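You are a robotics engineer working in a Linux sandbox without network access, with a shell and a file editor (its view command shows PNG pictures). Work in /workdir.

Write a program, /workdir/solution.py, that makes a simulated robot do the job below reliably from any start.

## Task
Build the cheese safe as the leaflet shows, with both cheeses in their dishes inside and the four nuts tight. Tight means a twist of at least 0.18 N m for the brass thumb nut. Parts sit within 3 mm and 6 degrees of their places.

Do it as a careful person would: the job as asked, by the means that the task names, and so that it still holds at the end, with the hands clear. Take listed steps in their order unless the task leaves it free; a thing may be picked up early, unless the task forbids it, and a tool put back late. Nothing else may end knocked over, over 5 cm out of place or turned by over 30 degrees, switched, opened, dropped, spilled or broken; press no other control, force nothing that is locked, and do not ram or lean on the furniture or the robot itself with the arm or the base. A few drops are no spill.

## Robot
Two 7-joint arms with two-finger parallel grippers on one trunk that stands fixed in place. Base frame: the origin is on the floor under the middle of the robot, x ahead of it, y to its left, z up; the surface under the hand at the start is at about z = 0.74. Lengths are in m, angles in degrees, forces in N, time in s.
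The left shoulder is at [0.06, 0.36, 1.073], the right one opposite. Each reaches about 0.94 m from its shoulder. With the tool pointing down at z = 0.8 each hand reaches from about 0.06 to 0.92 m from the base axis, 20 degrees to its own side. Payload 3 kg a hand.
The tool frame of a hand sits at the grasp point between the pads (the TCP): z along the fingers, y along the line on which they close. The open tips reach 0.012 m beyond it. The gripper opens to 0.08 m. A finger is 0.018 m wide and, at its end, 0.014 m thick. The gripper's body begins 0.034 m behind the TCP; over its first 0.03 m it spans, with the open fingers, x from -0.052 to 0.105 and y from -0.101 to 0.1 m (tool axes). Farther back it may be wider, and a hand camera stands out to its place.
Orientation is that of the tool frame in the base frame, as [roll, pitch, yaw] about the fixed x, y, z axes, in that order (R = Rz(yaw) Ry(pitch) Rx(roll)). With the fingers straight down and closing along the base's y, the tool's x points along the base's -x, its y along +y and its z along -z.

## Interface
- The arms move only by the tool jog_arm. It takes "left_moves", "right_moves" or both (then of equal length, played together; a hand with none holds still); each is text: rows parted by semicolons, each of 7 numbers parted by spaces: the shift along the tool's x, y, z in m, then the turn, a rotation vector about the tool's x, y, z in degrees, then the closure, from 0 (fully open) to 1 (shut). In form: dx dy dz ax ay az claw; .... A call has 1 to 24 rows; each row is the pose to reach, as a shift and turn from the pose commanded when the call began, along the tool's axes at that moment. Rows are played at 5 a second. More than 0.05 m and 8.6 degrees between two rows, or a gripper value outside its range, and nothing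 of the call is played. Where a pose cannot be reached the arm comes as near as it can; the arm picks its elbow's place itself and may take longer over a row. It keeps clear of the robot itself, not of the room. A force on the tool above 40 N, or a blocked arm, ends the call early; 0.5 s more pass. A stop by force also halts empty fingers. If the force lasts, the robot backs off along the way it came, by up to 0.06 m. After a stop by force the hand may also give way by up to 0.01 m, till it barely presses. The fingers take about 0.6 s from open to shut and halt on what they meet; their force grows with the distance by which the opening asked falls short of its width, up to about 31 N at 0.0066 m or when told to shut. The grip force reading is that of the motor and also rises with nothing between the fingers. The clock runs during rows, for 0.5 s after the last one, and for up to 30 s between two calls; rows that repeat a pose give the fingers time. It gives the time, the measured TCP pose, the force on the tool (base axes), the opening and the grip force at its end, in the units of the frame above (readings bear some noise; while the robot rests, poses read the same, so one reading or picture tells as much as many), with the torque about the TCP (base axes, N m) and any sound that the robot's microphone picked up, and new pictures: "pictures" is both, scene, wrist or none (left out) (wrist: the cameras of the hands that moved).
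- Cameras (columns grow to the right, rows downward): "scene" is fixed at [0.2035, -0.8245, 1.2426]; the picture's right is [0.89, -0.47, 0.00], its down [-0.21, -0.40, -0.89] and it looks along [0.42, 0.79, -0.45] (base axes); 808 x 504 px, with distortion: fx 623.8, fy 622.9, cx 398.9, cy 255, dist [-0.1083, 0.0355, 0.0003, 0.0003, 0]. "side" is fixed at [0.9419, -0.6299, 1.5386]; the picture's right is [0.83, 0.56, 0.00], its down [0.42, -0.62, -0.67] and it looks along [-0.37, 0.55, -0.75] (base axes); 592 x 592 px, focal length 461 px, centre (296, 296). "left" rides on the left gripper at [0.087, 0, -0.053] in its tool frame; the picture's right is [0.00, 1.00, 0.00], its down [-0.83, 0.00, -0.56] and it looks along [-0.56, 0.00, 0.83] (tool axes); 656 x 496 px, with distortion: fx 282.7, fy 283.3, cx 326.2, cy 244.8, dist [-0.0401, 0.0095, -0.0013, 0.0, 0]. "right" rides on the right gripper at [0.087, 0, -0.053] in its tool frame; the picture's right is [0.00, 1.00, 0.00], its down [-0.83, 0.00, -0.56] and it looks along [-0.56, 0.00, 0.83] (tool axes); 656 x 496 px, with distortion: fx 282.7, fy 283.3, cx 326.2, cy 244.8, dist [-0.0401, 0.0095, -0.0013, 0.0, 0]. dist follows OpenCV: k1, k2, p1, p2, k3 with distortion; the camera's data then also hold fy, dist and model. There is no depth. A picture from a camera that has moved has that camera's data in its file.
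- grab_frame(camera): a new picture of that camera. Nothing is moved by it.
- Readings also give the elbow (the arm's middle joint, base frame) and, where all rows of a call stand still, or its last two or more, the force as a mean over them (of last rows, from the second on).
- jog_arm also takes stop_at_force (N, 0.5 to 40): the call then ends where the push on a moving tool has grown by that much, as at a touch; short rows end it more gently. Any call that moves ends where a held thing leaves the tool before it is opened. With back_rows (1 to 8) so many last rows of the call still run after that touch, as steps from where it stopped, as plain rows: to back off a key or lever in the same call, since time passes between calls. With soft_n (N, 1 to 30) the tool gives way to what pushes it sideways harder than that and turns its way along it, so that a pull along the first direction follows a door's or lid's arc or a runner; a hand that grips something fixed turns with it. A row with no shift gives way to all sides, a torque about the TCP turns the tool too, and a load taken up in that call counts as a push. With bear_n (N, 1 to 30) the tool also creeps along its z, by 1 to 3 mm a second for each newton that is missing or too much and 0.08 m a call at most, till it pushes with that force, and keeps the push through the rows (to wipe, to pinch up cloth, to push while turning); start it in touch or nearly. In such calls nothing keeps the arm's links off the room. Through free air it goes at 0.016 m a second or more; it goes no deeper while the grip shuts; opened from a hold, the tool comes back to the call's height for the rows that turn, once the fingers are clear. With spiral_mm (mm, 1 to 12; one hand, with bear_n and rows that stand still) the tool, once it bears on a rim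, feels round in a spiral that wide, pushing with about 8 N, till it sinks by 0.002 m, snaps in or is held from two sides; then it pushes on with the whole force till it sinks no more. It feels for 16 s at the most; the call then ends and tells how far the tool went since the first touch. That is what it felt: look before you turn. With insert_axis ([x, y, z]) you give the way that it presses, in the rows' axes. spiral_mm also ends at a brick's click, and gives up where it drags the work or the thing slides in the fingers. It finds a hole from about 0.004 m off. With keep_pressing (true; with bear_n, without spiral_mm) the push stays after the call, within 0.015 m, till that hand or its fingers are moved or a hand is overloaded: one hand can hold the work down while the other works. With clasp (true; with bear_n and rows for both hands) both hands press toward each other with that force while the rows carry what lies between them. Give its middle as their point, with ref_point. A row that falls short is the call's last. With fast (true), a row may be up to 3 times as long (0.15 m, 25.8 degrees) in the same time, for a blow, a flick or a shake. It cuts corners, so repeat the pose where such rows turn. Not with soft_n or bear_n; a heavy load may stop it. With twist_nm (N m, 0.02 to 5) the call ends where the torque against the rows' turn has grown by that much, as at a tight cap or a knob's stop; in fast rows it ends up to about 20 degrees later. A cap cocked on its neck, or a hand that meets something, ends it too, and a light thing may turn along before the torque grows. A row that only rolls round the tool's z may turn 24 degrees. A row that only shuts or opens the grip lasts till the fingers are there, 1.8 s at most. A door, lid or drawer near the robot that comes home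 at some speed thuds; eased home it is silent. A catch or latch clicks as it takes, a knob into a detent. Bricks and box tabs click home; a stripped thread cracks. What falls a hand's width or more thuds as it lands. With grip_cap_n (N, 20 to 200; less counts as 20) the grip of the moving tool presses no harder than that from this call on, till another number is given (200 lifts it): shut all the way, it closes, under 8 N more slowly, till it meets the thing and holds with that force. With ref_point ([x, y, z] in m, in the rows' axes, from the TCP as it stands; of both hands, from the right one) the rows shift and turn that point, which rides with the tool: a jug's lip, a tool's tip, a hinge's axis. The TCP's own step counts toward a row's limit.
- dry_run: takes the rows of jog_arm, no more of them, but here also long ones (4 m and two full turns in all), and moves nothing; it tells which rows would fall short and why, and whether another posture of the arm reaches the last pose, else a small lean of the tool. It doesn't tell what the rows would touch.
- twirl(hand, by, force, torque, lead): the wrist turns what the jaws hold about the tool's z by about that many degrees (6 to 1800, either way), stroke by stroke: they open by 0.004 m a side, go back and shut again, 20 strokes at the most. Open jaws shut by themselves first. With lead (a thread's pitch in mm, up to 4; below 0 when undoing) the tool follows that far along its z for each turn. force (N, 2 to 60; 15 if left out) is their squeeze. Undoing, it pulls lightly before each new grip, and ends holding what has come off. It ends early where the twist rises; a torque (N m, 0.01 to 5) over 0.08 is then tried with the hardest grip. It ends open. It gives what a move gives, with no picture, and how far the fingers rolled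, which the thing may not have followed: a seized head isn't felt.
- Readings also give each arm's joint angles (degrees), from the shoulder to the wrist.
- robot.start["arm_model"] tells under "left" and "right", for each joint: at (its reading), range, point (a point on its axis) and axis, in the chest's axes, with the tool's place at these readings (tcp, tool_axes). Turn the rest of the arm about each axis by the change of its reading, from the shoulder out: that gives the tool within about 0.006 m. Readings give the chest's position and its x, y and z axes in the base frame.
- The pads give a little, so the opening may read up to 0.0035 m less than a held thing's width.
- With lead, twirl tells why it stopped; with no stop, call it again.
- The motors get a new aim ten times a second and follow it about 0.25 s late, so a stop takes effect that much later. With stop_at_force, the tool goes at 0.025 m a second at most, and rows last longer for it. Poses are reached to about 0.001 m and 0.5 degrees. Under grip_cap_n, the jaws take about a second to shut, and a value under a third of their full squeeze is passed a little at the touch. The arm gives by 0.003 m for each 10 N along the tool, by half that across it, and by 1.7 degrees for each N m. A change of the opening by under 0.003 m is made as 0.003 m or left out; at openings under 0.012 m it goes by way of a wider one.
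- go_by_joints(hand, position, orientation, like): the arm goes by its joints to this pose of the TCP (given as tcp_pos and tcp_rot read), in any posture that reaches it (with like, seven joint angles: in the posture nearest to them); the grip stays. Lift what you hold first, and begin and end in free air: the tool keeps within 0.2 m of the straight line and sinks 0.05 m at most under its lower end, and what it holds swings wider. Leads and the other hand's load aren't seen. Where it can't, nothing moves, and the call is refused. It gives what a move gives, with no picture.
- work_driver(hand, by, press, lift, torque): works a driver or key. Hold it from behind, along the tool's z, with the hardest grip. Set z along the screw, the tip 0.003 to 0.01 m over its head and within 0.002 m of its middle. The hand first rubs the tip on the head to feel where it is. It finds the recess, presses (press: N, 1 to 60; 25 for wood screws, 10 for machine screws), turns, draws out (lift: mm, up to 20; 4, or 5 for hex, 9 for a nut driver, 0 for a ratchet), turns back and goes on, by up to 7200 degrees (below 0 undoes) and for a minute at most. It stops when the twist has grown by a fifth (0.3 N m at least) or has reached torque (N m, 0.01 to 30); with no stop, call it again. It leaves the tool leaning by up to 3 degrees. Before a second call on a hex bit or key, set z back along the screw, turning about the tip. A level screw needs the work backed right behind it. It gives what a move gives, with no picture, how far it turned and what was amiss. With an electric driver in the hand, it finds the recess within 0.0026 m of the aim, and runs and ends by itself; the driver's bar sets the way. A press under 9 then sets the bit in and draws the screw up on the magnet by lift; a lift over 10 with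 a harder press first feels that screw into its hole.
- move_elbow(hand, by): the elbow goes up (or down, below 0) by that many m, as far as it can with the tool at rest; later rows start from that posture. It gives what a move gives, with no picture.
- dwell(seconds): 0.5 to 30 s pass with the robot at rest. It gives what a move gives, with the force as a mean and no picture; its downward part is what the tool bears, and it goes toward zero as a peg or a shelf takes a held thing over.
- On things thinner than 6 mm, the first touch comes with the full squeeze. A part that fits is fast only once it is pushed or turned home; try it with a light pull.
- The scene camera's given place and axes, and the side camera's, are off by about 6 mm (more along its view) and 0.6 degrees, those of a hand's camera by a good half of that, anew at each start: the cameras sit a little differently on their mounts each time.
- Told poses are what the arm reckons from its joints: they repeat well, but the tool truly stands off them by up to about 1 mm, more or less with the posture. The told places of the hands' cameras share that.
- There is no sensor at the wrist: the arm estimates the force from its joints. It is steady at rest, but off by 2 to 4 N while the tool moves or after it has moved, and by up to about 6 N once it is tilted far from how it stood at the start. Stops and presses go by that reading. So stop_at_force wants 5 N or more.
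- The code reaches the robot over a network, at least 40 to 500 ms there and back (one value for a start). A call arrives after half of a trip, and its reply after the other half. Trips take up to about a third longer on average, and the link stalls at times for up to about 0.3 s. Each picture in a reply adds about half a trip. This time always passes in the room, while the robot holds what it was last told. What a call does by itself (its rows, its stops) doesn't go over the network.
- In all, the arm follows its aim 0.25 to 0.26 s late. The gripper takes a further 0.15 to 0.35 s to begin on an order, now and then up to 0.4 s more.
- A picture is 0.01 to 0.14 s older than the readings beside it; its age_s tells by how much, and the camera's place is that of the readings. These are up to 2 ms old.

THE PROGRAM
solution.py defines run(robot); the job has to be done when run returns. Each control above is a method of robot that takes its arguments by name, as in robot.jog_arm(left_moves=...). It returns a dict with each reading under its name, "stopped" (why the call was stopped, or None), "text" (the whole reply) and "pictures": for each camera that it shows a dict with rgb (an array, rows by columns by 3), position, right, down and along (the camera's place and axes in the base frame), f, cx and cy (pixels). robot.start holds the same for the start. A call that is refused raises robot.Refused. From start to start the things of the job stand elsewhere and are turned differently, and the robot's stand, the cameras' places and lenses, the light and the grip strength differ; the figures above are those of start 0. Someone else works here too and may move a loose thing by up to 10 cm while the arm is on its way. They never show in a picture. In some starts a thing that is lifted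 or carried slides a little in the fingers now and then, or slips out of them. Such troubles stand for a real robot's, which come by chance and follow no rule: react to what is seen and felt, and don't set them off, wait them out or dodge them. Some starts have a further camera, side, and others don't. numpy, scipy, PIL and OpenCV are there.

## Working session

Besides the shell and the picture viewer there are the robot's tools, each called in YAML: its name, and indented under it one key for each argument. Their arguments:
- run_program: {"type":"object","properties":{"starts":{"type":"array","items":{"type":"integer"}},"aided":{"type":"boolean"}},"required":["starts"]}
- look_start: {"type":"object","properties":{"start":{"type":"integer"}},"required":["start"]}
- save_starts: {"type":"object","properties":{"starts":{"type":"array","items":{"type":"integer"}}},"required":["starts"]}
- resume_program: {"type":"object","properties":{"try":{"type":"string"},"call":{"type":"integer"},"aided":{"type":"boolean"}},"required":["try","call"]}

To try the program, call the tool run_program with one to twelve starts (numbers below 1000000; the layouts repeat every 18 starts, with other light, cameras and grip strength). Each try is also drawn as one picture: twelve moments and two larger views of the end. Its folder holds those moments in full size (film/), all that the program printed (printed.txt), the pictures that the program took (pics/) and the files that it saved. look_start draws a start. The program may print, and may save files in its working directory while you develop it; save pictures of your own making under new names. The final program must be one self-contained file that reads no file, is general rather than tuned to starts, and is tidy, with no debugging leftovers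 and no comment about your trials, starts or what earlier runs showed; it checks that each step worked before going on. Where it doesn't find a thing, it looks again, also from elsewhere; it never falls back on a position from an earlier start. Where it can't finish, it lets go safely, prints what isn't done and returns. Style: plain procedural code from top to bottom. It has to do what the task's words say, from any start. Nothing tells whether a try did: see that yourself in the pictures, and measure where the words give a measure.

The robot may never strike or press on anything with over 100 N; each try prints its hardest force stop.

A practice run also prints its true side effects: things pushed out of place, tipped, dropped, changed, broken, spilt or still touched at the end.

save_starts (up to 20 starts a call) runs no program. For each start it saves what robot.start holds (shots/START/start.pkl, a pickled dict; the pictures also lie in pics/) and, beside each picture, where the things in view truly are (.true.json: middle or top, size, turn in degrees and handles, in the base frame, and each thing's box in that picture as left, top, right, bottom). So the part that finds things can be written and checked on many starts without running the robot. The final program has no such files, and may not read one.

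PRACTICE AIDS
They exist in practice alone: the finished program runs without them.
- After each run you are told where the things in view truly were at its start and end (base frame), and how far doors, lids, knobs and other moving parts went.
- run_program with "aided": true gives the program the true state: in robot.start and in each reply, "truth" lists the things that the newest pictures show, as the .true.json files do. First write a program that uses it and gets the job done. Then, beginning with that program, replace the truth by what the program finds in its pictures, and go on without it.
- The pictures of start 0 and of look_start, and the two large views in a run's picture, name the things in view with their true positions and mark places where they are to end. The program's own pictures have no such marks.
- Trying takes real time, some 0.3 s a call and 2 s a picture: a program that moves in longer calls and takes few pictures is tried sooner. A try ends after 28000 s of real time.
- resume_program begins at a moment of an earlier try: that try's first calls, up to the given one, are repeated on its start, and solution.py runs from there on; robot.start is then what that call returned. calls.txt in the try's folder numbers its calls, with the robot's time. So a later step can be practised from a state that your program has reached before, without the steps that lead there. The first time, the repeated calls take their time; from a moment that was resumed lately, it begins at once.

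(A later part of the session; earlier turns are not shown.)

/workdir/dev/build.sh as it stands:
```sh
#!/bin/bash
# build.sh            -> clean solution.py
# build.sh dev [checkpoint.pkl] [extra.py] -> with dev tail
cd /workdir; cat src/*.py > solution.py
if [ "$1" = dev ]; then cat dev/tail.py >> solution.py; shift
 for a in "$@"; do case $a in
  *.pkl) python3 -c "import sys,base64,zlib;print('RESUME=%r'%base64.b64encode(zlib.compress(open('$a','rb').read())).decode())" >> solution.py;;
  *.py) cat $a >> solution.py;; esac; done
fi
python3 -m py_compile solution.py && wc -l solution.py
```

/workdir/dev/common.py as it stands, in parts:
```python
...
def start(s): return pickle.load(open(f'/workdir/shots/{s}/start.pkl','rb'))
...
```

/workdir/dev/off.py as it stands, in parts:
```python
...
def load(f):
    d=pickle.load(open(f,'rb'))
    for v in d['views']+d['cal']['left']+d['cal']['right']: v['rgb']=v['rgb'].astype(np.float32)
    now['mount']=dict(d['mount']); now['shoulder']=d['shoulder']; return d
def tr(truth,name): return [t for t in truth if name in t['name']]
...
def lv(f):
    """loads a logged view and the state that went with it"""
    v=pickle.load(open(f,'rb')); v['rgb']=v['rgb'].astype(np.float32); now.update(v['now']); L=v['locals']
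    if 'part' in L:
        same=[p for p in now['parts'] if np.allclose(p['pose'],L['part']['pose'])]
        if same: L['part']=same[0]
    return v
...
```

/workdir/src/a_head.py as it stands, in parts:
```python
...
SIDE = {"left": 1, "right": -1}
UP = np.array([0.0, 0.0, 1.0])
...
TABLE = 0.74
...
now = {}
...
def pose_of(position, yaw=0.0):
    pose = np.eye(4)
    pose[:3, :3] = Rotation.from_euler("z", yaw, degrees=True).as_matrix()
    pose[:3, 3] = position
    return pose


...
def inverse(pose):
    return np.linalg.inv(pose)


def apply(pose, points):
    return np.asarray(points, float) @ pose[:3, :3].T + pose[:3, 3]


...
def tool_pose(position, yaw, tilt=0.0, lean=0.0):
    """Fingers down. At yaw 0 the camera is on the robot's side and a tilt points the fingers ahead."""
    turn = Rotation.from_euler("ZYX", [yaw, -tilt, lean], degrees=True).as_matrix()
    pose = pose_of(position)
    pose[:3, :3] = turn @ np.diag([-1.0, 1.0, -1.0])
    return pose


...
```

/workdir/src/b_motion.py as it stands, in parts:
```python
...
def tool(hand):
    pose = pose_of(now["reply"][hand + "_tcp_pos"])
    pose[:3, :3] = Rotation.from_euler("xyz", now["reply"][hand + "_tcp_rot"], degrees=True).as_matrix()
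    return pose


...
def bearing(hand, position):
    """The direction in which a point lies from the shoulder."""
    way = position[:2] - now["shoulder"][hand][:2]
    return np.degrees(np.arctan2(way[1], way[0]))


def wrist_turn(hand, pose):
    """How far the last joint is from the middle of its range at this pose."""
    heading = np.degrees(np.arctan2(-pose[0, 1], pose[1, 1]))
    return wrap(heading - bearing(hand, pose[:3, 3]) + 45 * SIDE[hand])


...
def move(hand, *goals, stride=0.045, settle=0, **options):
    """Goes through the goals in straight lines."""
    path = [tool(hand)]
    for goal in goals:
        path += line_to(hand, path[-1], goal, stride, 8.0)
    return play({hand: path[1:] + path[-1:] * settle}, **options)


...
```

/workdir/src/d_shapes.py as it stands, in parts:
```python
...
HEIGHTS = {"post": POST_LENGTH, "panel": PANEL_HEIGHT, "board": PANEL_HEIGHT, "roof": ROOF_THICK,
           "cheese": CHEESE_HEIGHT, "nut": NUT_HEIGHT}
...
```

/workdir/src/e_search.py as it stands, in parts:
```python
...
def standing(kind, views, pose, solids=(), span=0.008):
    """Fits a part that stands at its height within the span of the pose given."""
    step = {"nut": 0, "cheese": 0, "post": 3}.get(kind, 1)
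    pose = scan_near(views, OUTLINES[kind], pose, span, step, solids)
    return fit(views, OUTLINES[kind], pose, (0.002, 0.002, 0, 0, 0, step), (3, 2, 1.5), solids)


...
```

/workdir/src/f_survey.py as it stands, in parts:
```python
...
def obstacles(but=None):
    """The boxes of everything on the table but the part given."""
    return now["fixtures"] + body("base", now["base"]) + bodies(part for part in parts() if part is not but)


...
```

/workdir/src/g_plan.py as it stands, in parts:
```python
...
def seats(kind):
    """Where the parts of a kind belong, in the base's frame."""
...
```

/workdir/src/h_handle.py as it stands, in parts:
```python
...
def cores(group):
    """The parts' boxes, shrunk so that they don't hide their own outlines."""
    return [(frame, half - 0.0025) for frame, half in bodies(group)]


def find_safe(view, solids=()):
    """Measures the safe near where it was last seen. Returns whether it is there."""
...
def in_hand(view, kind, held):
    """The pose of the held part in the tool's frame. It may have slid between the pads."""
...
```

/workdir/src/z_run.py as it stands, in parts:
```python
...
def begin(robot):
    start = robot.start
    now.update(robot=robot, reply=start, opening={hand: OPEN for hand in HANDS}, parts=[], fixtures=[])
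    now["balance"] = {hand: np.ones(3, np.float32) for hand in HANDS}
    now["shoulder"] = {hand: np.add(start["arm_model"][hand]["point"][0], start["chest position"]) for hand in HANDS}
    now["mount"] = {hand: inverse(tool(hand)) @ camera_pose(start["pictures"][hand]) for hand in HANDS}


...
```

View /workdir/start0/pics/000_scene.png

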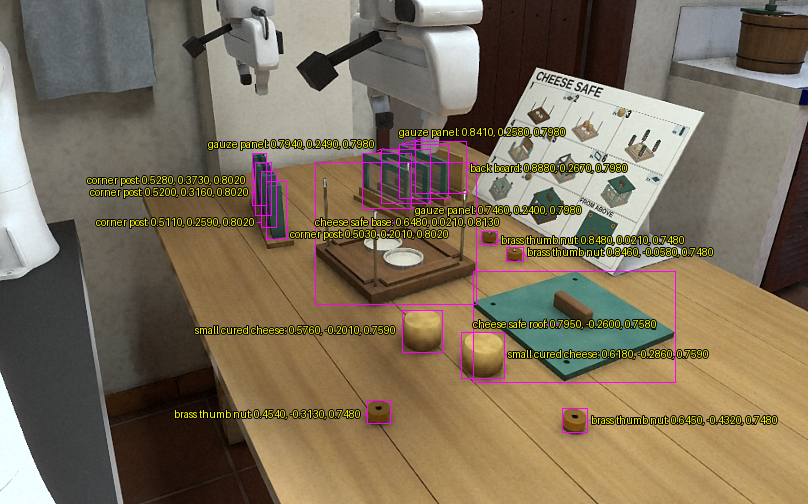

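```bash
cd /workdir && cat runs/015_start0/log.txt | cut -c1-170 | head -220
```

```text
[1] jog_arm ["left joints allow a turn about the tool's z of: [220.0, -120.0]", "right joints allow a turn about the tool's z of: [120.0, -220.0]"]
[4] jog_arm ["left joints allow a turn about the tool's z of: [220.0, -190.0]", "right joints allow a turn about the tool's z of: [130.0, -220.0]"]
[7] jog_arm ["right joints allow a turn about the tool's z of: [180.0, -270.0]"]
[8] jog_arm ["left joints allow a turn about the tool's z of: [280.0, -80.0]"]
[10] jog_arm ["left joints allow a turn about the tool's z of: [190.0, -160.0]"]
[12] jog_arm ["left joints allow a turn about the tool's z of: [120.0, -240.0]"]
[13]    fit calibrate/base_outline share 0.90 d [-2.3 -3.7  0. ] rot [ 0.   0.  -0.1] at [647.8  20.7 740. ]
[14] jog_arm ["left joints allow a turn about the tool's z of: [260.0, -190.0]"]
[15] jog_arm ["left joints allow a turn about the tool's z of: [270.0, -180.0]"]
[16] jog_arm ["right joints allow a turn about the tool's z of: [80.0, -280.0]"]
[18] jog_arm ["right joints allow a turn about the tool's z of: [160.0, -190.0]"]
[20] jog_arm ["right joints allow a turn about the tool's z of: [240.0, -110.0]"]
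[21]    fit calibrate/base_outline share 0.92 d [ 1.  -0.2  0. ] rot [0. 0. 0.] at [647.9  21.8 740. ]
[21] CHECKPOINT arrange t=36
[21] slide [-200.    0.    0.]
[22] jog_arm ["right joints allow a turn about the tool's z of: [190.0, -260.0]"]
[23] jog_arm ["right joints allow a turn about the tool's z of: [180.0, -270.0]"]
[24] jog_arm ["left joints allow a turn about the tool's z of: [280.0, -70.0]"]
[25]    fit find_safe/safe_outline share 0.86 d [ 0.2  1.  -0.1] rot [ 0.   0.  -0.1] at [647.9  20.9 739.9]
[26] jog_arm ["left joints allow a turn about the tool's z of: [270.0, -110.0]"]
[27] jog_arm ["left joints allow a turn about the tool's z of: [270.0, -110.0]"]
[28] jog_arm ["left joints allow a turn about the tool's z of: [270.0, -110.0]"]
[29] EVENT SLIP base 3.4s [array([586.1,  21.7, 782.3])]
[29] stopped in row 8 (left hand): the held thing left the tool; the commanded pose is now the measured one
[29] jog_arm ["left joints allow a turn about the tool's z of: [280.0, -110.0]"]
[30] jog_arm ["left joints allow a turn about the tool's z of: [280.0, -110.0]"]
[31] jog_arm ["left joints allow a turn about the tool's z of: [280.0, -110.0]"]
[32] jog_arm ["left joints allow a turn about the tool's z of: [280.0, -70.0]"]
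[33]    fit find_safe/safe_outline share 0.85 d [ 0.4  0.9 -0.2] rot [ 0.   0.  -0.5] at [593.2  23.  739.8]
[33] slide [-140.    0.    0.]
[34] jog_arm ["left joints allow a turn about the tool's z of: [280.0, -70.0]"]
[35]    fit find_safe/safe_outline share 0.83 d [ 0.1  1.2 -0.1] rot [0. 0. 0.] at [593.   23.  739.9]
[36] jog_arm ["left joints allow a turn about the tool's z of: [280.0, -110.0]"]
[37] jog_arm ["left joints allow a turn about the tool's z of: [280.0, -110.0]"]
[38] jog_arm ["left joints allow a turn about the tool's z of: [280.0, -110.0]"]
[39] jog_arm ["left joints allow a turn about the tool's z of: [300.0, -120.0]"]
[40] jog_arm ["left joints allow a turn about the tool's z of: [300.0, -120.0]"]
[41] jog_arm ["left joints allow a turn about the tool's z of: [300.0, -110.0]"]
[42] jog_arm ["left joints allow a turn about the tool's z of: [300.0, -60.0]"]
[43]    fit find_safe/safe_outline share 0.92 d [-0.7  0.6 -0.5] rot [0.  0.  0.1] at [454.5  24.3 739.5]
[43] CHECKPOINT fit_part cheese t=104
[44] jog_arm ["left joints allow a turn about the tool's z of: [270.0, -110.0]"]
[45] jog_arm ["right joints allow a turn about the tool's z of: [220.0, -180.0]"]
[46]    fit standing/cheese_outline share 0.69 d [ 0.5 -0.4  0. ] rot [0. 0. 0.] at [ 618.1 -284.3  778. ]
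[47] jog_arm ["right joints allow a turn about the tool's z of: [220.0, -180.0]"]
[48] jog_arm ["right joints allow a turn about the tool's z of: [220.0, -180.0]"]
[49] jog_arm ["right joints allow a turn about the tool's z of: [220.0, -180.0]"]
[50] jog_arm ["right joints allow a turn about the tool's z of: [220.0, -180.0]"]
[51] jog_arm ["right joints allow a turn about the tool's z of: [220.0, -180.0]"]
[51]   plan right 75 0 0 0.8 w 0.0534
[52] jog_arm ["right joints allow a turn about the tool's z of: [160.0, -200.0]"]
[53]    fit in_hand/outline share 0.83 d [ 0.7  0.5 -1.2] rot [-0.  -1.5  0. ] at [451.   34.  935.3]
[53]    fit find_safe/safe_outline share 0.96 d [ 0.5 -1.1 -0.3] rot [ 0.   0.  -0.2] at [454.5  24.9 739.7]
[54] jog_arm ["right joints allow a turn about the tool's z of: [210.0, -200.0]"]
[55] jog_arm stop: stopped in row 8 (right hand): the force on the tool changed by as muc {}
[55] jog_arm ["right joints allow a turn about the tool's z of: [210.0, -200.0]"]
[55]   insert cheese True [0.6 0.3 1.4] [-1.  -1.7  2. ]
[56] jog_arm ["right joints allow a turn about the tool's z of: [210.0, -200.0]"]
[57] jog_arm ["right joints allow a turn about the tool's z of: [210.0, -200.0]"]
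[58] jog_arm ["right joints allow a turn about the tool's z of: [160.0, -190.0]"]
[59]    fit find_safe/safe_outline share 0.78 d [-0.7 -0.3  0.2] rot [0.  0.  0.2] at [454.8  25.2 740.2]
[59]    fit sits/cheese_outline share 0.53 d [ 0.2 -2.4  0.4] rot [ 0.  0. -0.] at [458.5  -9.9 802.5]
[59] CHECKPOINT fit_part cheese t=132
[60] jog_arm ["right joints allow a turn about the tool's z of: [200.0, -210.0]"]
[61]    fit standing/cheese_outline share 0.79 d [-0.3 -0.3  0. ] rot [0. 0. 0.] at [ 576.7 -199.5  778. ]
[62] jog_arm ["right joints allow a turn about the tool's z of: [200.0, -210.0]"]
[63] jog_arm ["right joints allow a turn about the tool's z of: [200.0, -210.0]"]
[64] jog_arm ["right joints allow a turn about the tool's z of: [200.0, -210.0]"]
[65] jog_arm ["right joints allow a turn about the tool's z of: [200.0, -210.0]"]
[66] jog_arm ["right joints allow a turn about the tool's z of: [200.0, -210.0]"]
[66]   plan right 60 0 0 1.1 w 0.0537
[67] jog_arm ["right joints allow a turn about the tool's z of: [160.0, -200.0]"]
[68]    fit in_hand/outline share 0.77 d [ 0.5  0.5 -1. ] rot [-0.  -1.3  0. ] at [452.2  34.7 937.5]
[68]    fit find_safe/safe_outline share 0.95 d [ 0.4 -0.8 -0.2] rot [ 0.   0.  -0.1] at [454.6  24.7 739.8]
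[69] jog_arm ["right joints allow a turn about the tool's z of: [200.0, -200.0]"]
[70] jog_arm ["right joints allow a turn about the tool's z of: [200.0, -200.0]"]
[70]   insert cheese True [-0.3  0.2  1.5] [-3.3 -1.8  5.8]
[71] jog_arm ["right joints allow a turn about the tool's z of: [200.0, -200.0]"]
[72] jog_arm ["right joints allow a turn about the tool's z of: [200.0, -200.0]"]
[73] jog_arm ["right joints allow a turn about the tool's z of: [160.0, -190.0]"]
[74]    fit find_safe/safe_outline share 0.78 d [-1.4  0.   0.1] rot [0.  0.  0.2] at [454.7  25.3 740.1]
[74]    fit sits/cheese_outline share 0.70 d [ 0.3 -0.2 -0.7] rot [ 0.  0. -0.] at [452.4  58.1 801.5]
[74] CHECKPOINT fit_part post t=156
[75] jog_arm ["right joints allow a turn about the tool's z of: [180.0, -270.0]"]
[76] EVENT jog_arm STOPPED stopped in row 6 (left hand): the arm was blocked; the commanded pose is now the measured one
[76] jog_arm ["left joints allow a turn about the tool's z of: [250.0, -120.0]", 'the left forearm leant on something, up to 21 N']
[77]    fit standing/post_outline share 0.90 d [-0.6  1.1  0. ] rot [0.  0.  2.3] at [504.3 200.9 852. ]
[77]   grooves 1.12
[78] jog_arm ["left joints allow a turn about the tool's z of: [170.0, -190.0]"]
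[79] jog_arm ["left joints allow a turn about the tool's z of: [170.0, -150.0]"]
[80] jog_arm ["left joints allow a turn about the tool's z of: [170.0, -150.0]"]
[81] jog_arm ["left joints allow a turn about the tool's z of: [170.0, -190.0]"]
[82] jog_arm ["left joints allow a turn about the tool's z of: [180.0, -190.0]"]
[82]   plan left 180 0 0 2.5 w 0.0236
[83] jog_arm ["left joints allow a turn about the tool's z of: [300.0, -60.0]"]
[84]    fit in_hand/outline share 0.98 d [-0.7 -0.3 -0.9] rot [ 0.3  0.2 -0.2] at [ 429.7   22.7 1007.7]
[84]    fit find_safe/safe_outline share 0.88 d [-1.   0.5 -0.2] rot [ 0.   0.  -0.1] at [454.3  24.2 739.8]
[85] jog_arm ["left joints allow a turn about the tool's z of: [290.0, -80.0]"]
[86] jog_arm ["left joints allow a turn about the tool's z of: [280.0, -70.0]"]
[87] jog_arm stop: stopped in row 15 (left hand): the force on the tool changed by as muc {}
[87] jog_arm ["left joints allow a turn about the tool's z of: [280.0, -80.0]"]
[87]   insert post True [ 0.1 -0.8  1.3] [3.6 1.5 2.6]
[88] jog_arm ["left joints allow a turn about the tool's z of: [280.0, -80.0]"]
[89] jog_arm ["left joints allow a turn about the tool's z of: [280.0, -70.0]"]
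[90] jog_arm ["left joints allow a turn about the tool's z of: [300.0, -60.0]"]
[91]    fit find_safe/safe_outline share 0.84 d [-1.   0.1 -0.3] rot [ 0.   0.  -0.1] at [454.3  24.2 739.7]
[91]    fit sits/post_outline share 0.82 d [-0.2 -0.6  0.5] rot [0.  0.  0.3] at [529.7 113.  862.2]
[91] CHECKPOINT fit_part post t=190
[92] jog_arm ["left joints allow a turn about the tool's z of: [170.0, -190.0]"]
[93]    fit standing/post_outline share 1.00 d [0.1 0.3 0. ] rot [ 0.   0.  -1.5] at [511.1 257.8 852. ]
[93]   grooves 1.35
[94] jog_arm ["left joints allow a turn about the tool's z of: [170.0, -190.0]"]
[95]    fit standing/post_outline share 1.00 d [-0.  -0.1  0. ] rot [0.  0.  2.4] at [511.  257.7 852. ]
[95]   grooves 1.36
[96] jog_arm ["left joints allow a turn about the tool's z of: [170.0, -190.0]"]
[97] jog_arm ["left joints allow a turn about the tool's z of: [170.0, -190.0]"]
[98] jog_arm ["left joints allow a turn about the tool's z of: [170.0, -190.0]"]
[99] jog_arm ["left joints allow a turn about the tool's z of: [170.0, -160.0]"]
[100] jog_arm ["left joints allow a turn about the tool's z of: [170.0, -190.0]"]
[100]   plan left 270 0 0 2.5 w 0.0236
[101] jog_arm ["left joints allow a turn about the tool's z of: [210.0, -160.0]"]
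[102]    fit in_hand/outline share 1.00 d [ 0.1 -0.2 -1.1] rot [-0.1  0.1 -0.1] at [ 452.2   49.2 1007.1]
[102]    fit find_safe/safe_outline share 0.83 d [0.  1.1 0.2] rot [0. 0. 0.] at [454.1  24.1 740.2]
[103] jog_arm ["left joints allow a turn about the tool's z of: [220.0, -140.0]"]
[104] jog_arm ["left joints allow a turn about the tool's z of: [220.0, -140.0]"]
[105] jog_arm ["left joints allow a turn about the tool's z of: [220.0, -140.0]"]
[105]   insert post True [-0.2 -0.1  0.7] [0.4 2.  6.7]
[106] jog_arm ["left joints allow a turn about the tool's z of: [220.0, -140.0]"]
[107] jog_arm ["left joints allow a turn about the tool's z of: [220.0, -140.0]"]
[108] jog_arm ["left joints allow a turn about the tool's z of: [210.0, -160.0]"]
[109]    fit find_safe/safe_outline share 0.86 d [-0.7  0.9  0.1] rot [0. 0. 0.] at [454.3  24.3 740.1]
[109]    fit sits/post_outline share 0.88 d [-0.2 -0.6  0.2] rot [0. 0. 0.] at [379.1 -64.7 862.3]
[109] CHECKPOINT fit_part post t=221
[110] jog_arm ["left joints allow a turn about the tool's z of: [160.0, -170.0]"]
[111]    fit standing/post_outline share 1.00 d [-0.  -0.4  0. ] rot [0.  0.  1.3] at [519.3 315.2 852. ]
[111]   grooves 0.19
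[112] jog_arm ["left joints allow a turn about the tool's z of: [160.0, -200.0]"]
[113]    fit standing/post_outline share 1.00 d [-0.9 -0.1  0. ] rot [0.  0.  0.1] at [519.4 315.  852. ]
[113]   grooves 0.25
[114] jog_arm ["left joints allow a turn about the tool's z of: [160.0, -200.0]"]
[115] jog_arm ["left joints allow a turn about the tool's z of: [160.0, -160.0]"]
[116] jog_arm ["left joints allow a turn about the tool's z of: [160.0, -160.0]"]
[117] jog_arm ["left joints allow a turn about the tool's z of: [160.0, -200.0]"]
[118] jog_arm ["left joints allow a turn about the tool's z of: [160.0, -200.0]"]
[118]   plan left 0 0 0 2.3 w 0.0236
[119] jog_arm ["left joints allow a turn about the tool's z of: [210.0, -150.0]"]
[120]    fit in_hand/outline share 1.00 d [ 0.5 -0.2 -1. ] rot [ 0.1  0.4 -0.1] at [ 451.9   50.  1006.7]
[120]    fit find_safe/safe_outline share 0.85 d [-0.2  1.   0.3] rot [ 0.  0. -0.] at [454.4  24.  740.3]
[121] jog_arm ["left joints allow a turn about the tool's z of: [210.0, -150.0]"]
[122] jog_arm ["left joints allow a turn about the tool's z of: [210.0, -150.0]"]
[123] jog_arm ["left joints allow a turn about the tool's z of: [210.0, -150.0]"]
[123]   insert post True [ 0.2 -0.8  0.7] [2.6 1.5 5.4]
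[124] jog_arm ["left joints allow a turn about the tool's z of: [210.0, -160.0]"]
[125] jog_arm ["left joints allow a turn about the tool's z of: [210.0, -150.0]"]
[126] jog_arm ["left joints allow a turn about the tool's z of: [210.0, -160.0]"]
[127]    fit find_safe/safe_outline share 0.81 d [-0.7  0.1  0.3] rot [0. 0. 0.] at [454.3  24.3 740.3]
[127]    fit sits/post_outline share 0.86 d [0.7 0.2 0.7] rot [0.  0.  0.1] at [366.2  98.7 863. ]
[127] CHECKPOINT fit_part post t=251
[128] jog_arm ["left joints allow a turn about the tool's z of: [150.0, -210.0]"]
[129]    fit standing/post_outline share 1.00 d [-0.2  0.1  0. ] rot [ 0.   0.  -0.1] at [527.7 372.4 852. ]
[129]   grooves 0.22
[130] jog_arm ["left joints allow a turn about the tool's z of: [240.0, -120.0]"]
[131]    fit standing/post_outline share 1.00 d [-0.1  0.3  0. ] rot [0.  0.  2.8] at [529.  373.5 852. ]
[131]   grooves 0.58
[132] jog_arm ["left joints allow a turn about the tool's z of: [240.0, -120.0]"]
[133] jog_arm ["left joints allow a turn about the tool's z of: [240.0, -120.0]"]
[134] jog_arm ["left joints allow a turn about the tool's z of: [240.0, -120.0]"]
[135] jog_arm ["left joints allow a turn about the tool's z of: [240.0, -120.0]"]
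[136] jog_arm ["left joints allow a turn about the tool's z of: [250.0, -120.0]"]
[136]   plan left 90 0 0 2.8 w 0.0236
[137] jog_arm ["left joints allow a turn about the tool's z of: [130.0, -240.0]"]
[138] jog_arm ["left joints allow a turn about the tool's z of: [120.0, -250.0]"]
[139]    fit in_hand/outline share 0.98 d [ 0.6 -0.2 -1.2] rot [-0.2 -0.3 -0. ] at [ 481.    26.2 1009.1]
[139]    fit find_safe/safe_outline share 0.79 d [-0.1 -0.5  0.3] rot [0.  0.  0.1] at [453.8  24.3 740.3]
[140] jog_arm ["left joints allow a turn about the tool's z of: [110.0, -240.0]"]
[141] jog_arm ["left joints allow a turn about the tool's z of: [110.0, -240.0]"]
[142] jog_arm ["left joints allow a turn about the tool's z of: [110.0, -280.0]"]
[142]   insert post True [-0.1  0.3  1. ] [1.8 1.5 6.8]
[143] jog_arm ["left joints allow a turn about the tool's z of: [110.0, -280.0]"]
[144] jog_arm ["left joints allow a turn about the tool's z of: [110.0, -280.0]"]
[145] jog_arm ["left joints allow a turn about the tool's z of: [120.0, -250.0]"]
[146]    fit find_safe/safe_outline share 0.76 d [-0.1 -0.1  0.1] rot [ 0.   0.  -0.1] at [454.   24.2 740.1]
[146]    fit sits/post_outline share 0.97 d [-0.1 -0.1  0.6] rot [0.  0.  0.3] at [542.6 -50.9 862.7]
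[146] CHECKPOINT fit_part board t=288
[147] jog_arm ["left joints allow a turn about the tool's z of: [150.0, -180.0]"]
[148]    fit standing/board_outline share 0.82 d [-0.8  0.3  0. ] rot [ 0.   0.  -0.3] at [888.3 265.2 845. ]
[149] jog_arm ["left joints allow a turn about the tool's z of: [140.0, -180.0]"]
[150] jog_arm ["left joints allow a turn about the tool's z of: [140.0, -180.0]"]
[151] jog_arm ["left joints allow a turn about the tool's z of: [140.0, -180.0]"]
[152] jog_arm ["left joints allow a turn about the tool's z of: [140.0, -180.0]"]
[153] jog_arm ["left joints allow a turn about the tool's z of: [140.0, -180.0]"]
[153]   plan left 180 12 -0.04 10.5 w 0.0055
[154] jog_arm ["left joints allow a turn about the tool's z of: [200.0, -170.0]"]
[155]    fit in_hand/outline share 0.97 d [ 0.5 -0.2 -1.6] rot [ 0.1  0.3 -0.1] at [ 447.    95.3 1000.3]
[155]    fit find_safe/safe_outline share 0.84 d [ 0.  -0.5  0.4] rot [ 0.   0.  -0.1] at [454.5  24.2 740.4]
[156] jog_arm ["left joints allow a turn about the tool's z of: [210.0, -160.0]"]
[157] jog_arm ["left joints allow a turn about the tool's z of: [210.0, -210.0]"]
[158] jog_arm stop: stopped in row 8 (left hand): the force on the tool changed by as much {}
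[158] jog_arm ["left joints allow a turn about the tool's z of: [210.0, -180.0]"]
[158]   insert board True [0.3 0.1 0.3] [ 0.9 -0.8  2.4]
[159] jog_arm ["left joints allow a turn about the tool's z of: [210.0, -180.0]"]
[160] jog_arm ["left joints allow a turn about the tool's z of: [210.0, -210.0]"]
[161] jog_arm ["left joints allow a turn about the tool's z of: [210.0, -160.0]"]
[162]    fit find_safe/safe_outline share 0.85 d [-0.1  0.1  0.2] rot [0.  0.  0.1] at [454.4  24.1 740.2]
[162]    fit sits/board_outline share 0.81 d [-0.6 -0.1 -1.7] rot [0.  0.  0.2] at [372.9  16.8 859.5]
[162] CHECKPOINT fit_part panel t=318
[163] jog_arm ["left joints allow a turn about the tool's z of: [160.0, -170.0]"]
[164]    fit standing/panel_outline share 0.92 d [0.2 0.1 0. ] rot [0.  0.  0.5] at [849.2 259.7 845. ]
[165] jog_arm ["left joints allow a turn about the tool's z of: [150.0, -180.0]"]
[166] jog_arm ["left joints allow a turn about the tool's z of: [150.0, -180.0]"]
[167] jog_arm ["left joints allow a turn about the tool's z of: [150.0, -180.0]"]
[168] jog_arm ["left joints allow a turn about the tool's z of: [150.0, -180.0]"]
[169] jog_arm ["left joints allow a turn about the tool's z of: [150.0, -180.0]"]
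[169]   plan left 180 0 0 1.6 w 0.0055
[170] jog_arm ["left joints allow a turn about the tool's z of: [210.0, -160.0]"]
[171]    fit in_hand/outline share 1.00 d [ 0.1 -0.2 -0.6] rot [-0.1  0.1 -0.2] at [451.5  46.5 997. ]
[171]    fit find_safe/safe_outline share 0.86 d [0.1 0.1 0.4] rot [ 0.   0.  -0.1] at [454.3  24.2 740.4]
[172] jog_arm ["left joints allow a turn about the tool's z of: [200.0, -160.0]"]
[173] jog_arm ["left joints allow a turn about the tool's z of: [200.0, -160.0]"]
[174] jog_arm ["left joints allow a turn about the tool's z of: [200.0, -210.0]"]
```

```bash
cd /workdir && grep ' l t=' runs/015_start0/track.txt | cut -c1-200 | awk 'NR%2==0' | head -70; cat dev/e4.py; cat dev/sv.py; cat dev/off.py; cat dev/ed.py
```

```text
def resumed(robot):
    for h in HANDS: print(h,robot.start[h+'_elbow'],robot.start[h+'_joint angles'],tool(h)[:3,3]*1e3)
    part=parts('post')[0]; plan=plan_for(part,free_seats('post')); hand=plan['hand']
    travel(hand,viewpoint(hand,part,part['pose']@plan['pick']))
    robot.grab_frame(camera='scene'); robot.grab_frame(camera='side')
    print(open('track.txt').read())
# sv.py ncols scale run:call ... draws a logged view with the outlines that were fitted in it
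exec(open('/workdir/dev/off.py').read())
nc=int(sys.argv[1]); sc=float(sys.argv[2]); ims=[]
for a in sys.argv[3:]:
    r,c,*cr=a.split(':'); v=lv(glob.glob('/workdir/runs/%s/v%03d.pkl'%(r,int(c)))[0]); L=v['locals']; im=None; S=int(np.ceil(sc))
    kind=L.get('kind'); focus=now['base'][:3,3]
    if v['caller']=='take' and gap(v['tool'],L['part']['pose'])<.1:
        p,q=standing(kind,[v],L['part']['pose'],obstacles(L['part'])); im=draw(v,OUTLINES[kind],p,obstacles(L['part']),S); focus=p[:3,3]
    else:
        sol=[]
        if v['caller']=='put':
            now['reply']={}; p=v['tool']@in_hand(v,kind,L['plan']['held']); im=draw(v,OUTLINES[kind],p,(),S); sol=body(kind,p)
        if v['caller']=='sits': im=draw(v,OUTLINES[kind],L['part']['pose'],cores(parts(done=True)),S)
        find_safe(v,sol)
        if parts('roof',True):
            im=draw(v,roof_outline,parts('roof')[0]['pose'],sol,S,im); im=draw(v,tips_outline,now['base'],sol+bodies(parts('nut',True)),S,im)
        else: im=draw(v,safe_outline,now['base'],sol+cores(parts(done=True)),S,im)
    if cr: x0,y0,x1,y1=map(int,cr[0].split(',')); im=im[y0*S:y1*S,x0*S:x1*S]
    im=cv2.resize(im,None,fx=sc/S,fy=sc/S,interpolation=cv2.INTER_AREA); cv2.putText(im,a,(3,16),0,.55,(255,255,255),2); ims.append(im)
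sheet(ims,nc)
import sys,glob,pickle,numpy as np,cv2,time
np.set_printoptions(precision=4,suppress=True,linewidth=170)
for f in sorted(glob.glob('/workdir/src/*.py')): exec(compile(open(f).read(),f,'exec'),globals())
def load(f):
    d=pickle.load(open(f,'rb'))
    for v in d['views']+d['cal']['left']+d['cal']['right']: v['rgb']=v['rgb'].astype(np.float32)
    now['mount']=dict(d['mount']); now['shoulder']=d['shoulder']; return d
def tr(truth,name): return [t for t in truth if name in t['name']]
def draw(view,shape,pose,solids=(),scale=2,im=None,reach=1.5):
    if im is None: im=cv2.resize((255*(np.clip(view['rgb'][:,:,::-1],0,255)/255.)**0.75).astype(np.uint8),None,fx=scale,fy=scale,interpolation=cv2.INTER_CUBIC)
    eye=eye_of(view); pts,pix,nn,ok=match_edges(view,eye,shape,pose,reach,solids); uv=project(view,eye,apply(pose,pts))[0]
    for a,b,o in zip(uv,pix,ok):
        cv2.circle(im,tuple(np.round((a+.5)*scale-.5).astype(int)),1,(0,255,0) if o and np.linalg.norm(a-b)<.8 else (0,0,255),-1)
    return im
def calib(d):
    t=tr(d['truth'],'base')[0]; b=pose_of((*t['centre'][:2],TABLE),t['yaw'])
    for h in HANDS:
        m0=now['mount'][h].copy()
        p,q=fit(d['cal'][h],base_outline,b,(.01,.01,0,0,0,3),(12,8,5,3,2,1.5),calibrate=True)
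        d['cal_'+h]=(p,q,(now['mount'][h]-m0)[:3,3]*1e3)
    return p
def lv(f):
    """loads a logged view and the state that went with it"""
    v=pickle.load(open(f,'rb')); v['rgb']=v['rgb'].astype(np.float32); now.update(v['now']); L=v['locals']
    if 'part' in L:
        same=[p for p in now['parts'] if np.allclose(p['pose'],L['part']['pose'])]
        if same: L['part']=same[0]
    return v
def sheet(ims,nc,f='/workdir/dev/v.png'):
    H=max(i.shape[0] for i in ims); W=max(i.shape[1] for i in ims)
    ims=[cv2.copyMakeBorder(i,0,H-i.shape[0],0,W-i.shape[1],0) for i in ims]
    while len(ims)%nc: ims.append(np.zeros_like(ims[0]))
    cv2.imwrite(f,np.vstack([np.hstack(ims[i:i+nc]) for i in range(0,len(ims),nc)]))
def crop(im,v,p,r,scale=2):
    c=((project(v,eye_of(v),np.array(p)[None])[0][0]+.5)*scale).astype(int); r=np.broadcast_to(r,2)*scale
    im=cv2.copyMakeBorder(im,r[1],r[1],r[0],r[0],0); c=np.clip(c,0,[im.shape[1]-2*r[0],im.shape[0]-2*r[1]]); return im[c[1]:c[1]+2*r[1],c[0]:c[0]+2*r[0]]
def sub(p,a,b):
    p='/workdir/src/'+p; s=open(p).read(); assert s.count(a)==1,(p,a,s.count(a)); open(p,'w').write(s.replace(a,b))
def cut(p,a,b,new):
    """replaces from the start of a up to (not including) b; b None = to the end"""
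    p='/workdir/src/'+p; s=open(p).read(); i=s.index(a); j=len(s) if b is None else s.index(b,i+1); open(p,'w').write(s[:i]+new+s[j:])grep: runs/015_start0/track.txt: No such file or directory
```

```bash
cd /workdir && ls runs/016_start0 runs/016_start0/pics runs/016_start0/film | head -40; cat runs/016_start0/printed.txt | cut -c1-220 | head -20; nproc; free -g | head -2; python3 - <<'E'
import pickle
s=pickle.load(open('shots/0/start.pkl','rb'))
print(s['arm_model']['left'])
print(s.keys())
E
```

```text
runs/016_start0:
calls.txt
film
film.png
log.txt
pics
printed.txt
solution.py
track.txt

runs/016_start0/film:
00_0s.png
01_12s.png
02_25s.png
03_32s.png
04_73s.png
05_85s.png
06_99s.png
07_115s.png
08_130s.png
09_139s.png
10_156s.png
11_162s.png

runs/016_start0/pics:
095_scene.json
095_scene.png
096_side.json
096_side.png
left [-0.0219, 0.64, 1.219] [-117.4, 73.9, 137.2, 147.5, -41.2, 98.2, 41.0] [ 360.4  380.4 1128.8]
right [0.144, -0.311, 1.385] [-16.9, 4.5, 60.3, 125.3, -4.9, 52.8, -48.6] [ 454.     4.3 1008.9]
75 move r t=159.6 p [ 358.6 -379.6 1131.7] rot [-179.9    0.2  179.9] w 79.8 F [ 1.3 -0.3  1.5] elbow [ -91 -208 1320] q [-36 -54  24 151  20  81 -24]
76 move l t=161.2 p [ 394.4  339.4 1103.4] rot [-179.9   -0.3  156.6] w 79.9 F [-0.4  0.5 -0.5] elbow [  43  650 1223] q [-106   72  130  146  -46   95   25]

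[76] jog_arm STOPPED stopped in row 6 (left hand): the arm was blocked; the commanded pose is now the measured one
[76] ['the left forearm leant on something, up to 30 N']
END t=161 calls 78 views 0 cpu 0
2
               total        used        free      shared  buff/cache   available
Mem:               3           0           3           0           0           3
{'at': [7.45, -13.63, 7.64, 140.78, 2.25, 52.73, 13.55], 'range': [[-164.0, 164.0], [-99.0, 99.0], [-164.0, 164.0], [6.0, 174.0], [-164.0, 164.0], [-33.0, 179.0], [-209.0, 119.0]], 'point': [[0.06, 0.36, 0.0], [0.06, 0.36, 0.0], [-0.0138, 0.3697, 0.3071], [0.0636, 0.3485, 0.3264], [0.4085, 0.2622, 0.1596], [0.4085, 0.2622, 0.1596], [0.4941, 0.2417, 0.0526]], 'axis': [[0.0, 0.0, -1.0], [0.1297, 0.9916, 0.0], [0.2336, -0.0306, -0.9719], [0.2566, 0.966, 0.0313], [-0.774, 0.186, 0.6053], [0.2337, 0.9723, 0.0], [-0.0003, 0.0001, 1.0]], 'slides': [False, False, False, False, False, False, False], 'tcp': [0.4942, 0.2417, -0.0474], 'tool_axes': [[-1.0, -0.0007, -0.0003], [-0.0007, 1.0, -0.0001], [0.0003, -0.0001, -1.0]]}
dict_keys(['stopped', 'text', 'time', 'left_tcp_pos', 'left_tcp_rot', 'left_ft_force', 'left_torque', 'left_gripper_width', 'left_grip_force', 'left_joint angles', 'left_elbow', 'right_tcp_pos', 'right_tcp_rot', 'right_ft_force', 'right_torque', 'right_gripper_width', 'right_grip_force', 'right_joint angles', 'right_elbow', 'chest position', 'chest axes', 'pictures', 'arm_model'])
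```

View /workdir/runs/016_start0/pics/096_side.png

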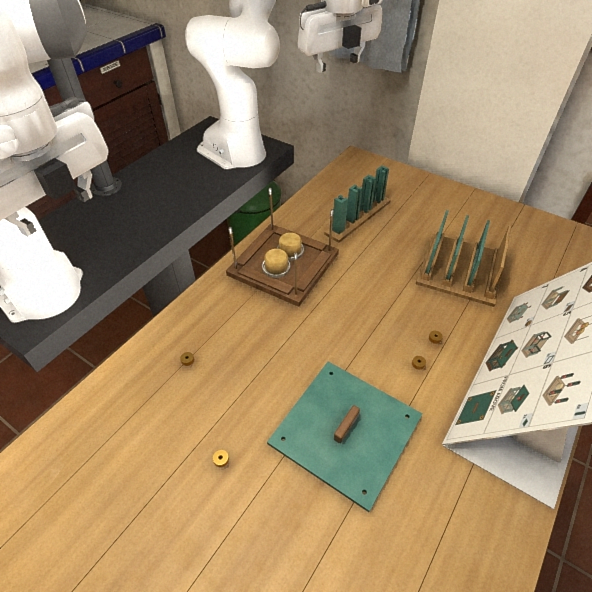

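View /workdir/runs/016_start0/pics/095_scene.png

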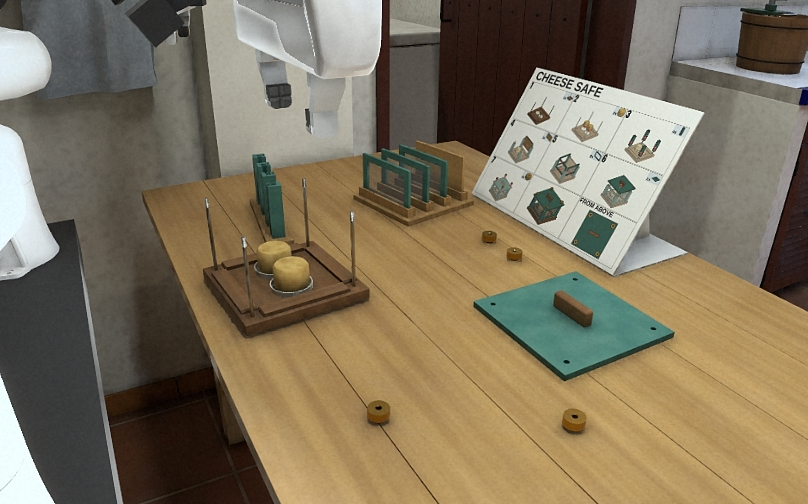

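```bash
cd /workdir && cat > dev/e5.py <<'E'
def show(label,h):
    r=now['reply']; print(label,'t=%.1f'%r['time'],np.round(tool(h)[:3,3]*1e3).astype(int),'el',np.round(np.array(r[h+'_elbow'])*1e3).astype(int),'q',np.round(r[h+'_joint angles']).astype(int),r['stopped'])
def gbj(h,goal):
    q7=-wrist_turn(h,goal)-45 if False else None
    b=bearing(h,goal[:3,3]); heading=np.degrees(np.arctan2(-goal[0,1],goal[1,1]))
    q7=wrist_turn(h,goal)-45*SIDE[h]
    like=[-b,0,0,120,0,55,q7]
    now['reply']=now['robot'].go_by_joints(hand=h,position=goal[:3,3].tolist(),orientation=Rotation.from_matrix(goal[:3,:3]).as_euler('xyz',degrees=True).tolist(),like=[float(x) for x in like])
    return like
def _run(robot):
    begin(robot); h='right'
    print(robot.start['arm_model']['right']['axis'],robot.start['arm_model']['right']['range'])
    show('start',h); print('wt',wrist_turn(h,tool(h)),wrist_turn('left',tool('left')))
    seq=[tool_pose((.6,-.1,1.02),120),tool_pose((.46,-.1,1.02),-60),tool_pose((.8,-.3,1.02),150,20),tool_pose((.42,-.38,1.13),0),tool_pose((.5,0,1.02),170),tool_pose((.45,-.4,1.02),-90),tool_pose((.5,-.05,1.02),90)]
    for g in seq: move(h,g,settle=1); show('jog',h)
    now['reply']=robot.move_elbow(hand=h,by=0.2); show('elbow',h)
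    for g in seq[-1:]+seq:
        try: l=gbj(h,g); show('gbj',h); print('   like',np.round(l).astype(int),'err',(tool(h)-g)[:3,3]*1e3, Rotation.from_matrix(tool(h)[:3,:3].T@g[:3,:3]).as_rotvec(degrees=True))
        except robot.Refused as e: print('refused',e)
    print(now['reply']['text'][:600])
E
dev/build.sh dev dev/e5.py
```

```text
1570 solution.py
```

run_program:
  starts: [0]

```text
start 0: the program ran to its end; ended at 69 s after 21 calls; force stops 0; side effects: none; picture: runs/017_start0/film.png
truly, at the start (base frame, m): cheese safe base middle [0.648, 0.021, 0.813], turned -86.0 degrees; corner post middle [0.528, 0.373, 0.802], turned -98.0 degrees; corner post middle [0.52, 0.316, 0.802], turned -98.0 degrees; corner post middle [0.511, 0.259, 0.802], turned -8.0 degrees; corner post middle [0.503, 0.201, 0.802], turned 82.0 degrees; gauze panel middle [0.746, 0.24, 0.798], turned -79.0 degrees; gauze panel middle [0.794, 0.249, 0.798], turned -79.0 degrees; gauze panel middle [0.841, 0.258, 0.798], turned -79.0 degrees; back board middle [0.888, 0.267, 0.798], turned -79.0 degrees; small cured cheese middle [0.576, -0.201, 0.759], turned 151.0 degrees; small cured cheese middle [0.618, -0.286, 0.759], turned 86.0 degrees; cheese safe roof middle [0.795, -0.26, 0.758], turned -90.0 degrees; brass thumb nut middle [0.454, -0.313, 0.748], turned 54.0 degrees; brass thumb nut middle [0.645, -0.432, 0.748], turned -113.0 degrees; brass thumb nut middle [0.846, -0.058, 0.748], turned 8.0 degrees; brass thumb nut middle [0.848, 0.021, 0.748], turned 100.0 degrees
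truly, at the end (base frame, m): cheese safe base middle [0.648, 0.021, 0.813], turned -86.0 degrees; corner post middle [0.528, 0.373, 0.802], turned -98.0 degrees; corner post middle [0.52, 0.316, 0.802], turned -98.0 degrees; corner post middle [0.511, 0.259, 0.802], turned -8.0 degrees; corner post middle [0.503, 0.201, 0.802], turned 82.0 degrees; gauze panel middle [0.746, 0.24, 0.798], turned -79.0 degrees; gauze panel middle [0.794, 0.249, 0.798], turned -79.0 degrees; gauze panel middle [0.841, 0.258, 0.798], turned -79.0 degrees; back board middle [0.888, 0.267, 0.798], turned -79.0 degrees; small cured cheese middle [0.576, -0.201, 0.759], turned 151.0 degrees; small cured cheese middle [0.618, -0.286, 0.759], turned 86.0 degrees; cheese safe roof middle [0.795, -0.26, 0.758], turned -90.0 degrees; brass thumb nut middle [0.454, -0.313, 0.748], turned 54.0 degrees; brass thumb nut middle [0.645, -0.432, 0.748], turned -113.0 degrees; brass thumb nut middle [0.846, -0.058, 0.748], turned 8.0 degrees; brass thumb nut middle [0.848, 0.021, 0.748], turned 100.0 degrees
30708458514499
jog t=3.9 [ 600 -100 1020] el [ 195 -308 1366] q [ 14  12  12 111  -3  57 -92] None
jog t=9.9 [ 460 -100 1020] el [  83 -331 1397] q [ 18  -9  14 136   3  52  91] None
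jog t=17.1 [ 789 -294 1019] el [ 380 -351 1136] q [  -2   64   12   23    2  108 -138] None
jog t=22.0 [ 419 -380 1131] el [ -53 -304 1374] q [-18 -37  13 144   7  73 -10] None
jog t=28.0 [ 501    1 1022] el [ 159 -295 1377] q [  20    7   20  118   -3   55 -129] None
jog t=36.0 [ 450 -400 1021] el [  15 -312 1393] q [-24 -25  18 151   9  53  77] None
jog t=42.0 [ 499  -50 1019] el [ 137 -310 1386] q [ 12   2  23 124  -1  54 -54] None
elbow t=42.9 [ 499  -50 1019] el [ 137 -310 1386] q [ 12   2  23 124  -1  54 -54] None
gbj t=45.5 [ 500  -50 1020] el [ 219 -414 1353] q [-48  27  89 123 -32  61 -32] None
   like [-35   0   0 120   0  55  55] err [ 0.3  0.1 -0.3] [0.1 0.1 0.1]
gbj t=47.8 [ 600  -99 1020] el [ 349 -496 1141] q [-40  81 103 105 -78 100 -52] None
   like [-26   0   0 120   0  55  94] err [ 0.1  0.8 -0.1] [-0.  0.  0.]
gbj t=53.2 [ 460 -100 1020] el [  -6  -47 1139] q [-64 -83  71 130  72 100  44] None
   like [-33   0   0 120   0  55 -93] err [ 0.2  0.1 -0.5] [ 0.1 -0.1 -0.1]
refused it found no way there; nothing moved
gbj t=56.1 [ 420 -380 1130] el [ -58 -360 1378] q [ -1 -36  -2 144  -1  72  -2] None
   like [  3   0   0 120   0  55   3] err [0.  0.2 0.2] [ 0.2 -0.1  0.2]
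gbj t=60.4 [ 500    0 1020] el [ 352 -454 1185] q [-33  72 100 112 -69  92 -89] None
   like [-39   0   0 120   0  55 131] err [-0.3 -0.2 -0.3] [-0. -0. -0.]
gbj t=65.4 [ 450 -400 1020] el [ 125  -54 1168] q [-88 -78  67 145  64  94  34] None
   like [  6   0   0 120   0  55 -84] err [0.3 0.3 0.2] [-0.  -0.2  0.1]
gbj t=69.2 [ 500  -50 1020] el [ 219 -413 1353] q [-48  27  89 123 -32  61 -32] None
   like [-35   0   0 120   0  55  55] err [ 0.1 -0.2  0.3] [-0.1 -0.1  0.2]
time: 69.2
left_tcp_pos: [0.4941, 0.2413, 1.0257]
left_tcp_rot: [180.0, 0.0, -179.9]
left_ft_force: [3.5, 0.2, 0.2]
left_torque: [0.01, 0.2, -0.04]
left_gripper_width: 0.08
left_grip_force: 0.0
left_joint angles: [7.5, -13.6, 7.7, 140.8, 2.3, 52.7, 13.6]
left_elbow: [0.064, 0.348, 1.399]
right_tcp_pos: [0.5001, -0.0502, 1.0203]
right_tcp_rot: [-179.9, -0.1, -89.8]
right_ft_force: [-2.1, -2.0, 0.3]
right_torque: [0.19, -0.33, -0.16]
right_gripper_width: 0.08
right_grip_force: 0.1
right_joint angles: [-48.1, 27.2, 89.2, 122.9, -31.8, 60.8, -32.4]
right_elbow: [0.2189, -0.413, 1.3529]
chest posit

END t=69 calls 21 views 0 cpu 0
```

```bash
cd /workdir && cat > dev/x10.py <<'E'
exec(open('/workdir/dev/off.py').read())
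NAME={'cheese':'cured','post':'post','panel':'gauze','board':'board','roof':'roof','nut':'nut'}
for r in sys.argv[2:]:
  for f in sorted(glob.glob('/workdir/runs/%s/v*.pkl'%r)):
    v=lv(f); L=v['locals']; k=L.get('kind')
    if k!=sys.argv[1] or not v['truth']: continue
    T=v['truth']; b=tr(T,'safe base')
    ts=tr(T,NAME[k])
    if not ts: continue
    def near(p): return min(ts,key=lambda t:np.linalg.norm(np.array(t['centre'])-p))
    if v['caller']=='take':
        p,q=standing(k,[v],L['part']['pose'],obstacles(L['part'])); t=near(p[:3,3]); print(r,v['call'],'take',v['name'],'share %.2f'%q,'err(tool)',(v['tool'][:3,:3].T@(p[:3,3]-t['centre']))[:2]*1e3,t['size'])
    if v['caller']=='put':
        now['reply']={}; h=in_hand(v,k,L['plan']['held']); c=apply(v['tool']@h,(0,0,-HEIGHTS[k]/2)); t=near(c)
        print(r,v['call'],'put fitted',apply(h,(0,0,-HEIGHTS[k]/2))*1e3,'true',apply(inverse(v['tool']),t['centre'])*1e3,'tilt',t['tilt'])
    if v['caller']=='sits' and b:
        B=pose_of((*b[0]['centre'][:2],TABLE),b[0]['yaw']); t=near(L['part']['pose'][:3,3]-HEIGHTS[k]/2*UP)
        find_safe(v,cores([L['part']]))
        print(r,v['call'],'sits true in base',apply(inverse(B),t['centre'])*1e3,'err(tool)',(v['tool'][:3,:3].T@(np.array(t['centre'])-min([apply(B@s,(0,0,0)) for s in seats(k)],key=lambda p:np.linalg.norm(p-t['centre']))))[:2]*1e3,'base err',(v['tool'][:3,:3].T@(now['base']-B)[:3,3])[:2]*1e3)
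E
python3 dev/x10.py cheese 015_start0 015_start1 015_start10 015_start3 2>&1 | cut -c1-170
```

```text
015_start0 46 take right share 0.74 err(tool) [-1.6261  0.3917] [0.055, 0.055, 0.038]
015_start0 53 put fitted [0.5996 0.5154 3.812 ] true [ 1.8242 -0.3604  5.1032] tilt 0
015_start0 59 sits true in base [33.223   1.1086 43.    ] err(tool) [ 0.1158 -1.1433] base err [-1.1344 -0.9304]
015_start0 61 take right share 0.81 err(tool) [-1.8175  0.1299] [0.055, 0.055, 0.038]
015_start0 68 put fitted [0.393  0.5326 3.9619] true [ 1.2291 -0.1975  5.4982] tilt 0
015_start0 74 sits true in base [-32.0525   0.7966  43.    ] err(tool) [ 0.9129 -0.8646] base err [-1.1987 -0.7997]
015_start1 48 take left share 0.65 err(tool) [-1.7014  0.484 ] [0.055, 0.055, 0.038]
015_start1 55 put fitted [0.6253 0.5998 4.2502] true [2.0883 0.0266 5.2895] tilt 1
015_start1 61 sits true in base [31.3973 -0.4591 43.    ] err(tool) [-0.049  -1.6001] base err [-0.3351  0.0626]
015_start1 63 take left share 0.46 err(tool) [-7.4823  1.0545] [0.055, 0.055, 0.038]
015_start1 69 take left share 0.61 err(tool) [-6.7253  0.6208] [0.055, 0.055, 0.038]
015_start1 77 put fitted [1.6849 0.4965 6.4611] true [2.9865 0.3868 6.0068] tilt 0
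015_start1 83 sits true in base [-31.2236   1.4439  43.    ] err(tool) [ 1.9014 -1.4531] base err [ 0.4209 -0.4665]
015_start10 36 take right share 0.74 err(tool) [-1.29   -0.2114] [0.055, 0.055, 0.038]
015_start10 43 put fitted [ 0.5977 -0.0777  3.7504] true [1.2959 0.0192 4.5022] tilt 0
015_start10 49 sits true in base [32.9894  1.3044 43.    ] err(tool) [-0.0084 -1.3044] base err [-0.6351 -0.2442]
015_start10 51 take right share 0.67 err(tool) [-0.9912 -0.5435] [0.055, 0.055, 0.038]
015_start10 58 put fitted [ 0.3974 -0.0611  3.777 ] true [0.8077 0.2875 5.6995] tilt 0
015_start10 64 sits true in base [-33.0591  -0.3068  43.    ] err(tool) [0.0072 0.2737] base err [-0.4646 -0.7592]
015_start3 25 take left share 0.75 err(tool) [-1.7222 -0.3017] [0.055, 0.055, 0.038]
015_start3 57 take right share 0.64 err(tool) [-0.577  -0.3784] [0.055, 0.055, 0.038]
015_start3 64 put fitted [0.6018 0.3147 3.7011] true [ 1.188  -0.384   5.2973] tilt 0
015_start3 70 sits true in base [-32.3661   1.1978  43.    ] err(tool) [1.2873 0.3046] base err [0.6067 0.4868]
015_start3 73 take left share 0.86 err(tool) [-1.2388 -0.4146] [0.055, 0.055, 0.038]
015_start3 80 put fitted [ 0.5608 -0.3358  2.9107] true [ 1.2781 -0.3385  4.1063] tilt 0
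015_start3 86 sits true in base [31.7661  0.9563 43.    ] err(tool) [1.2255 1.0334] base err [-0.5596  0.6745]
```

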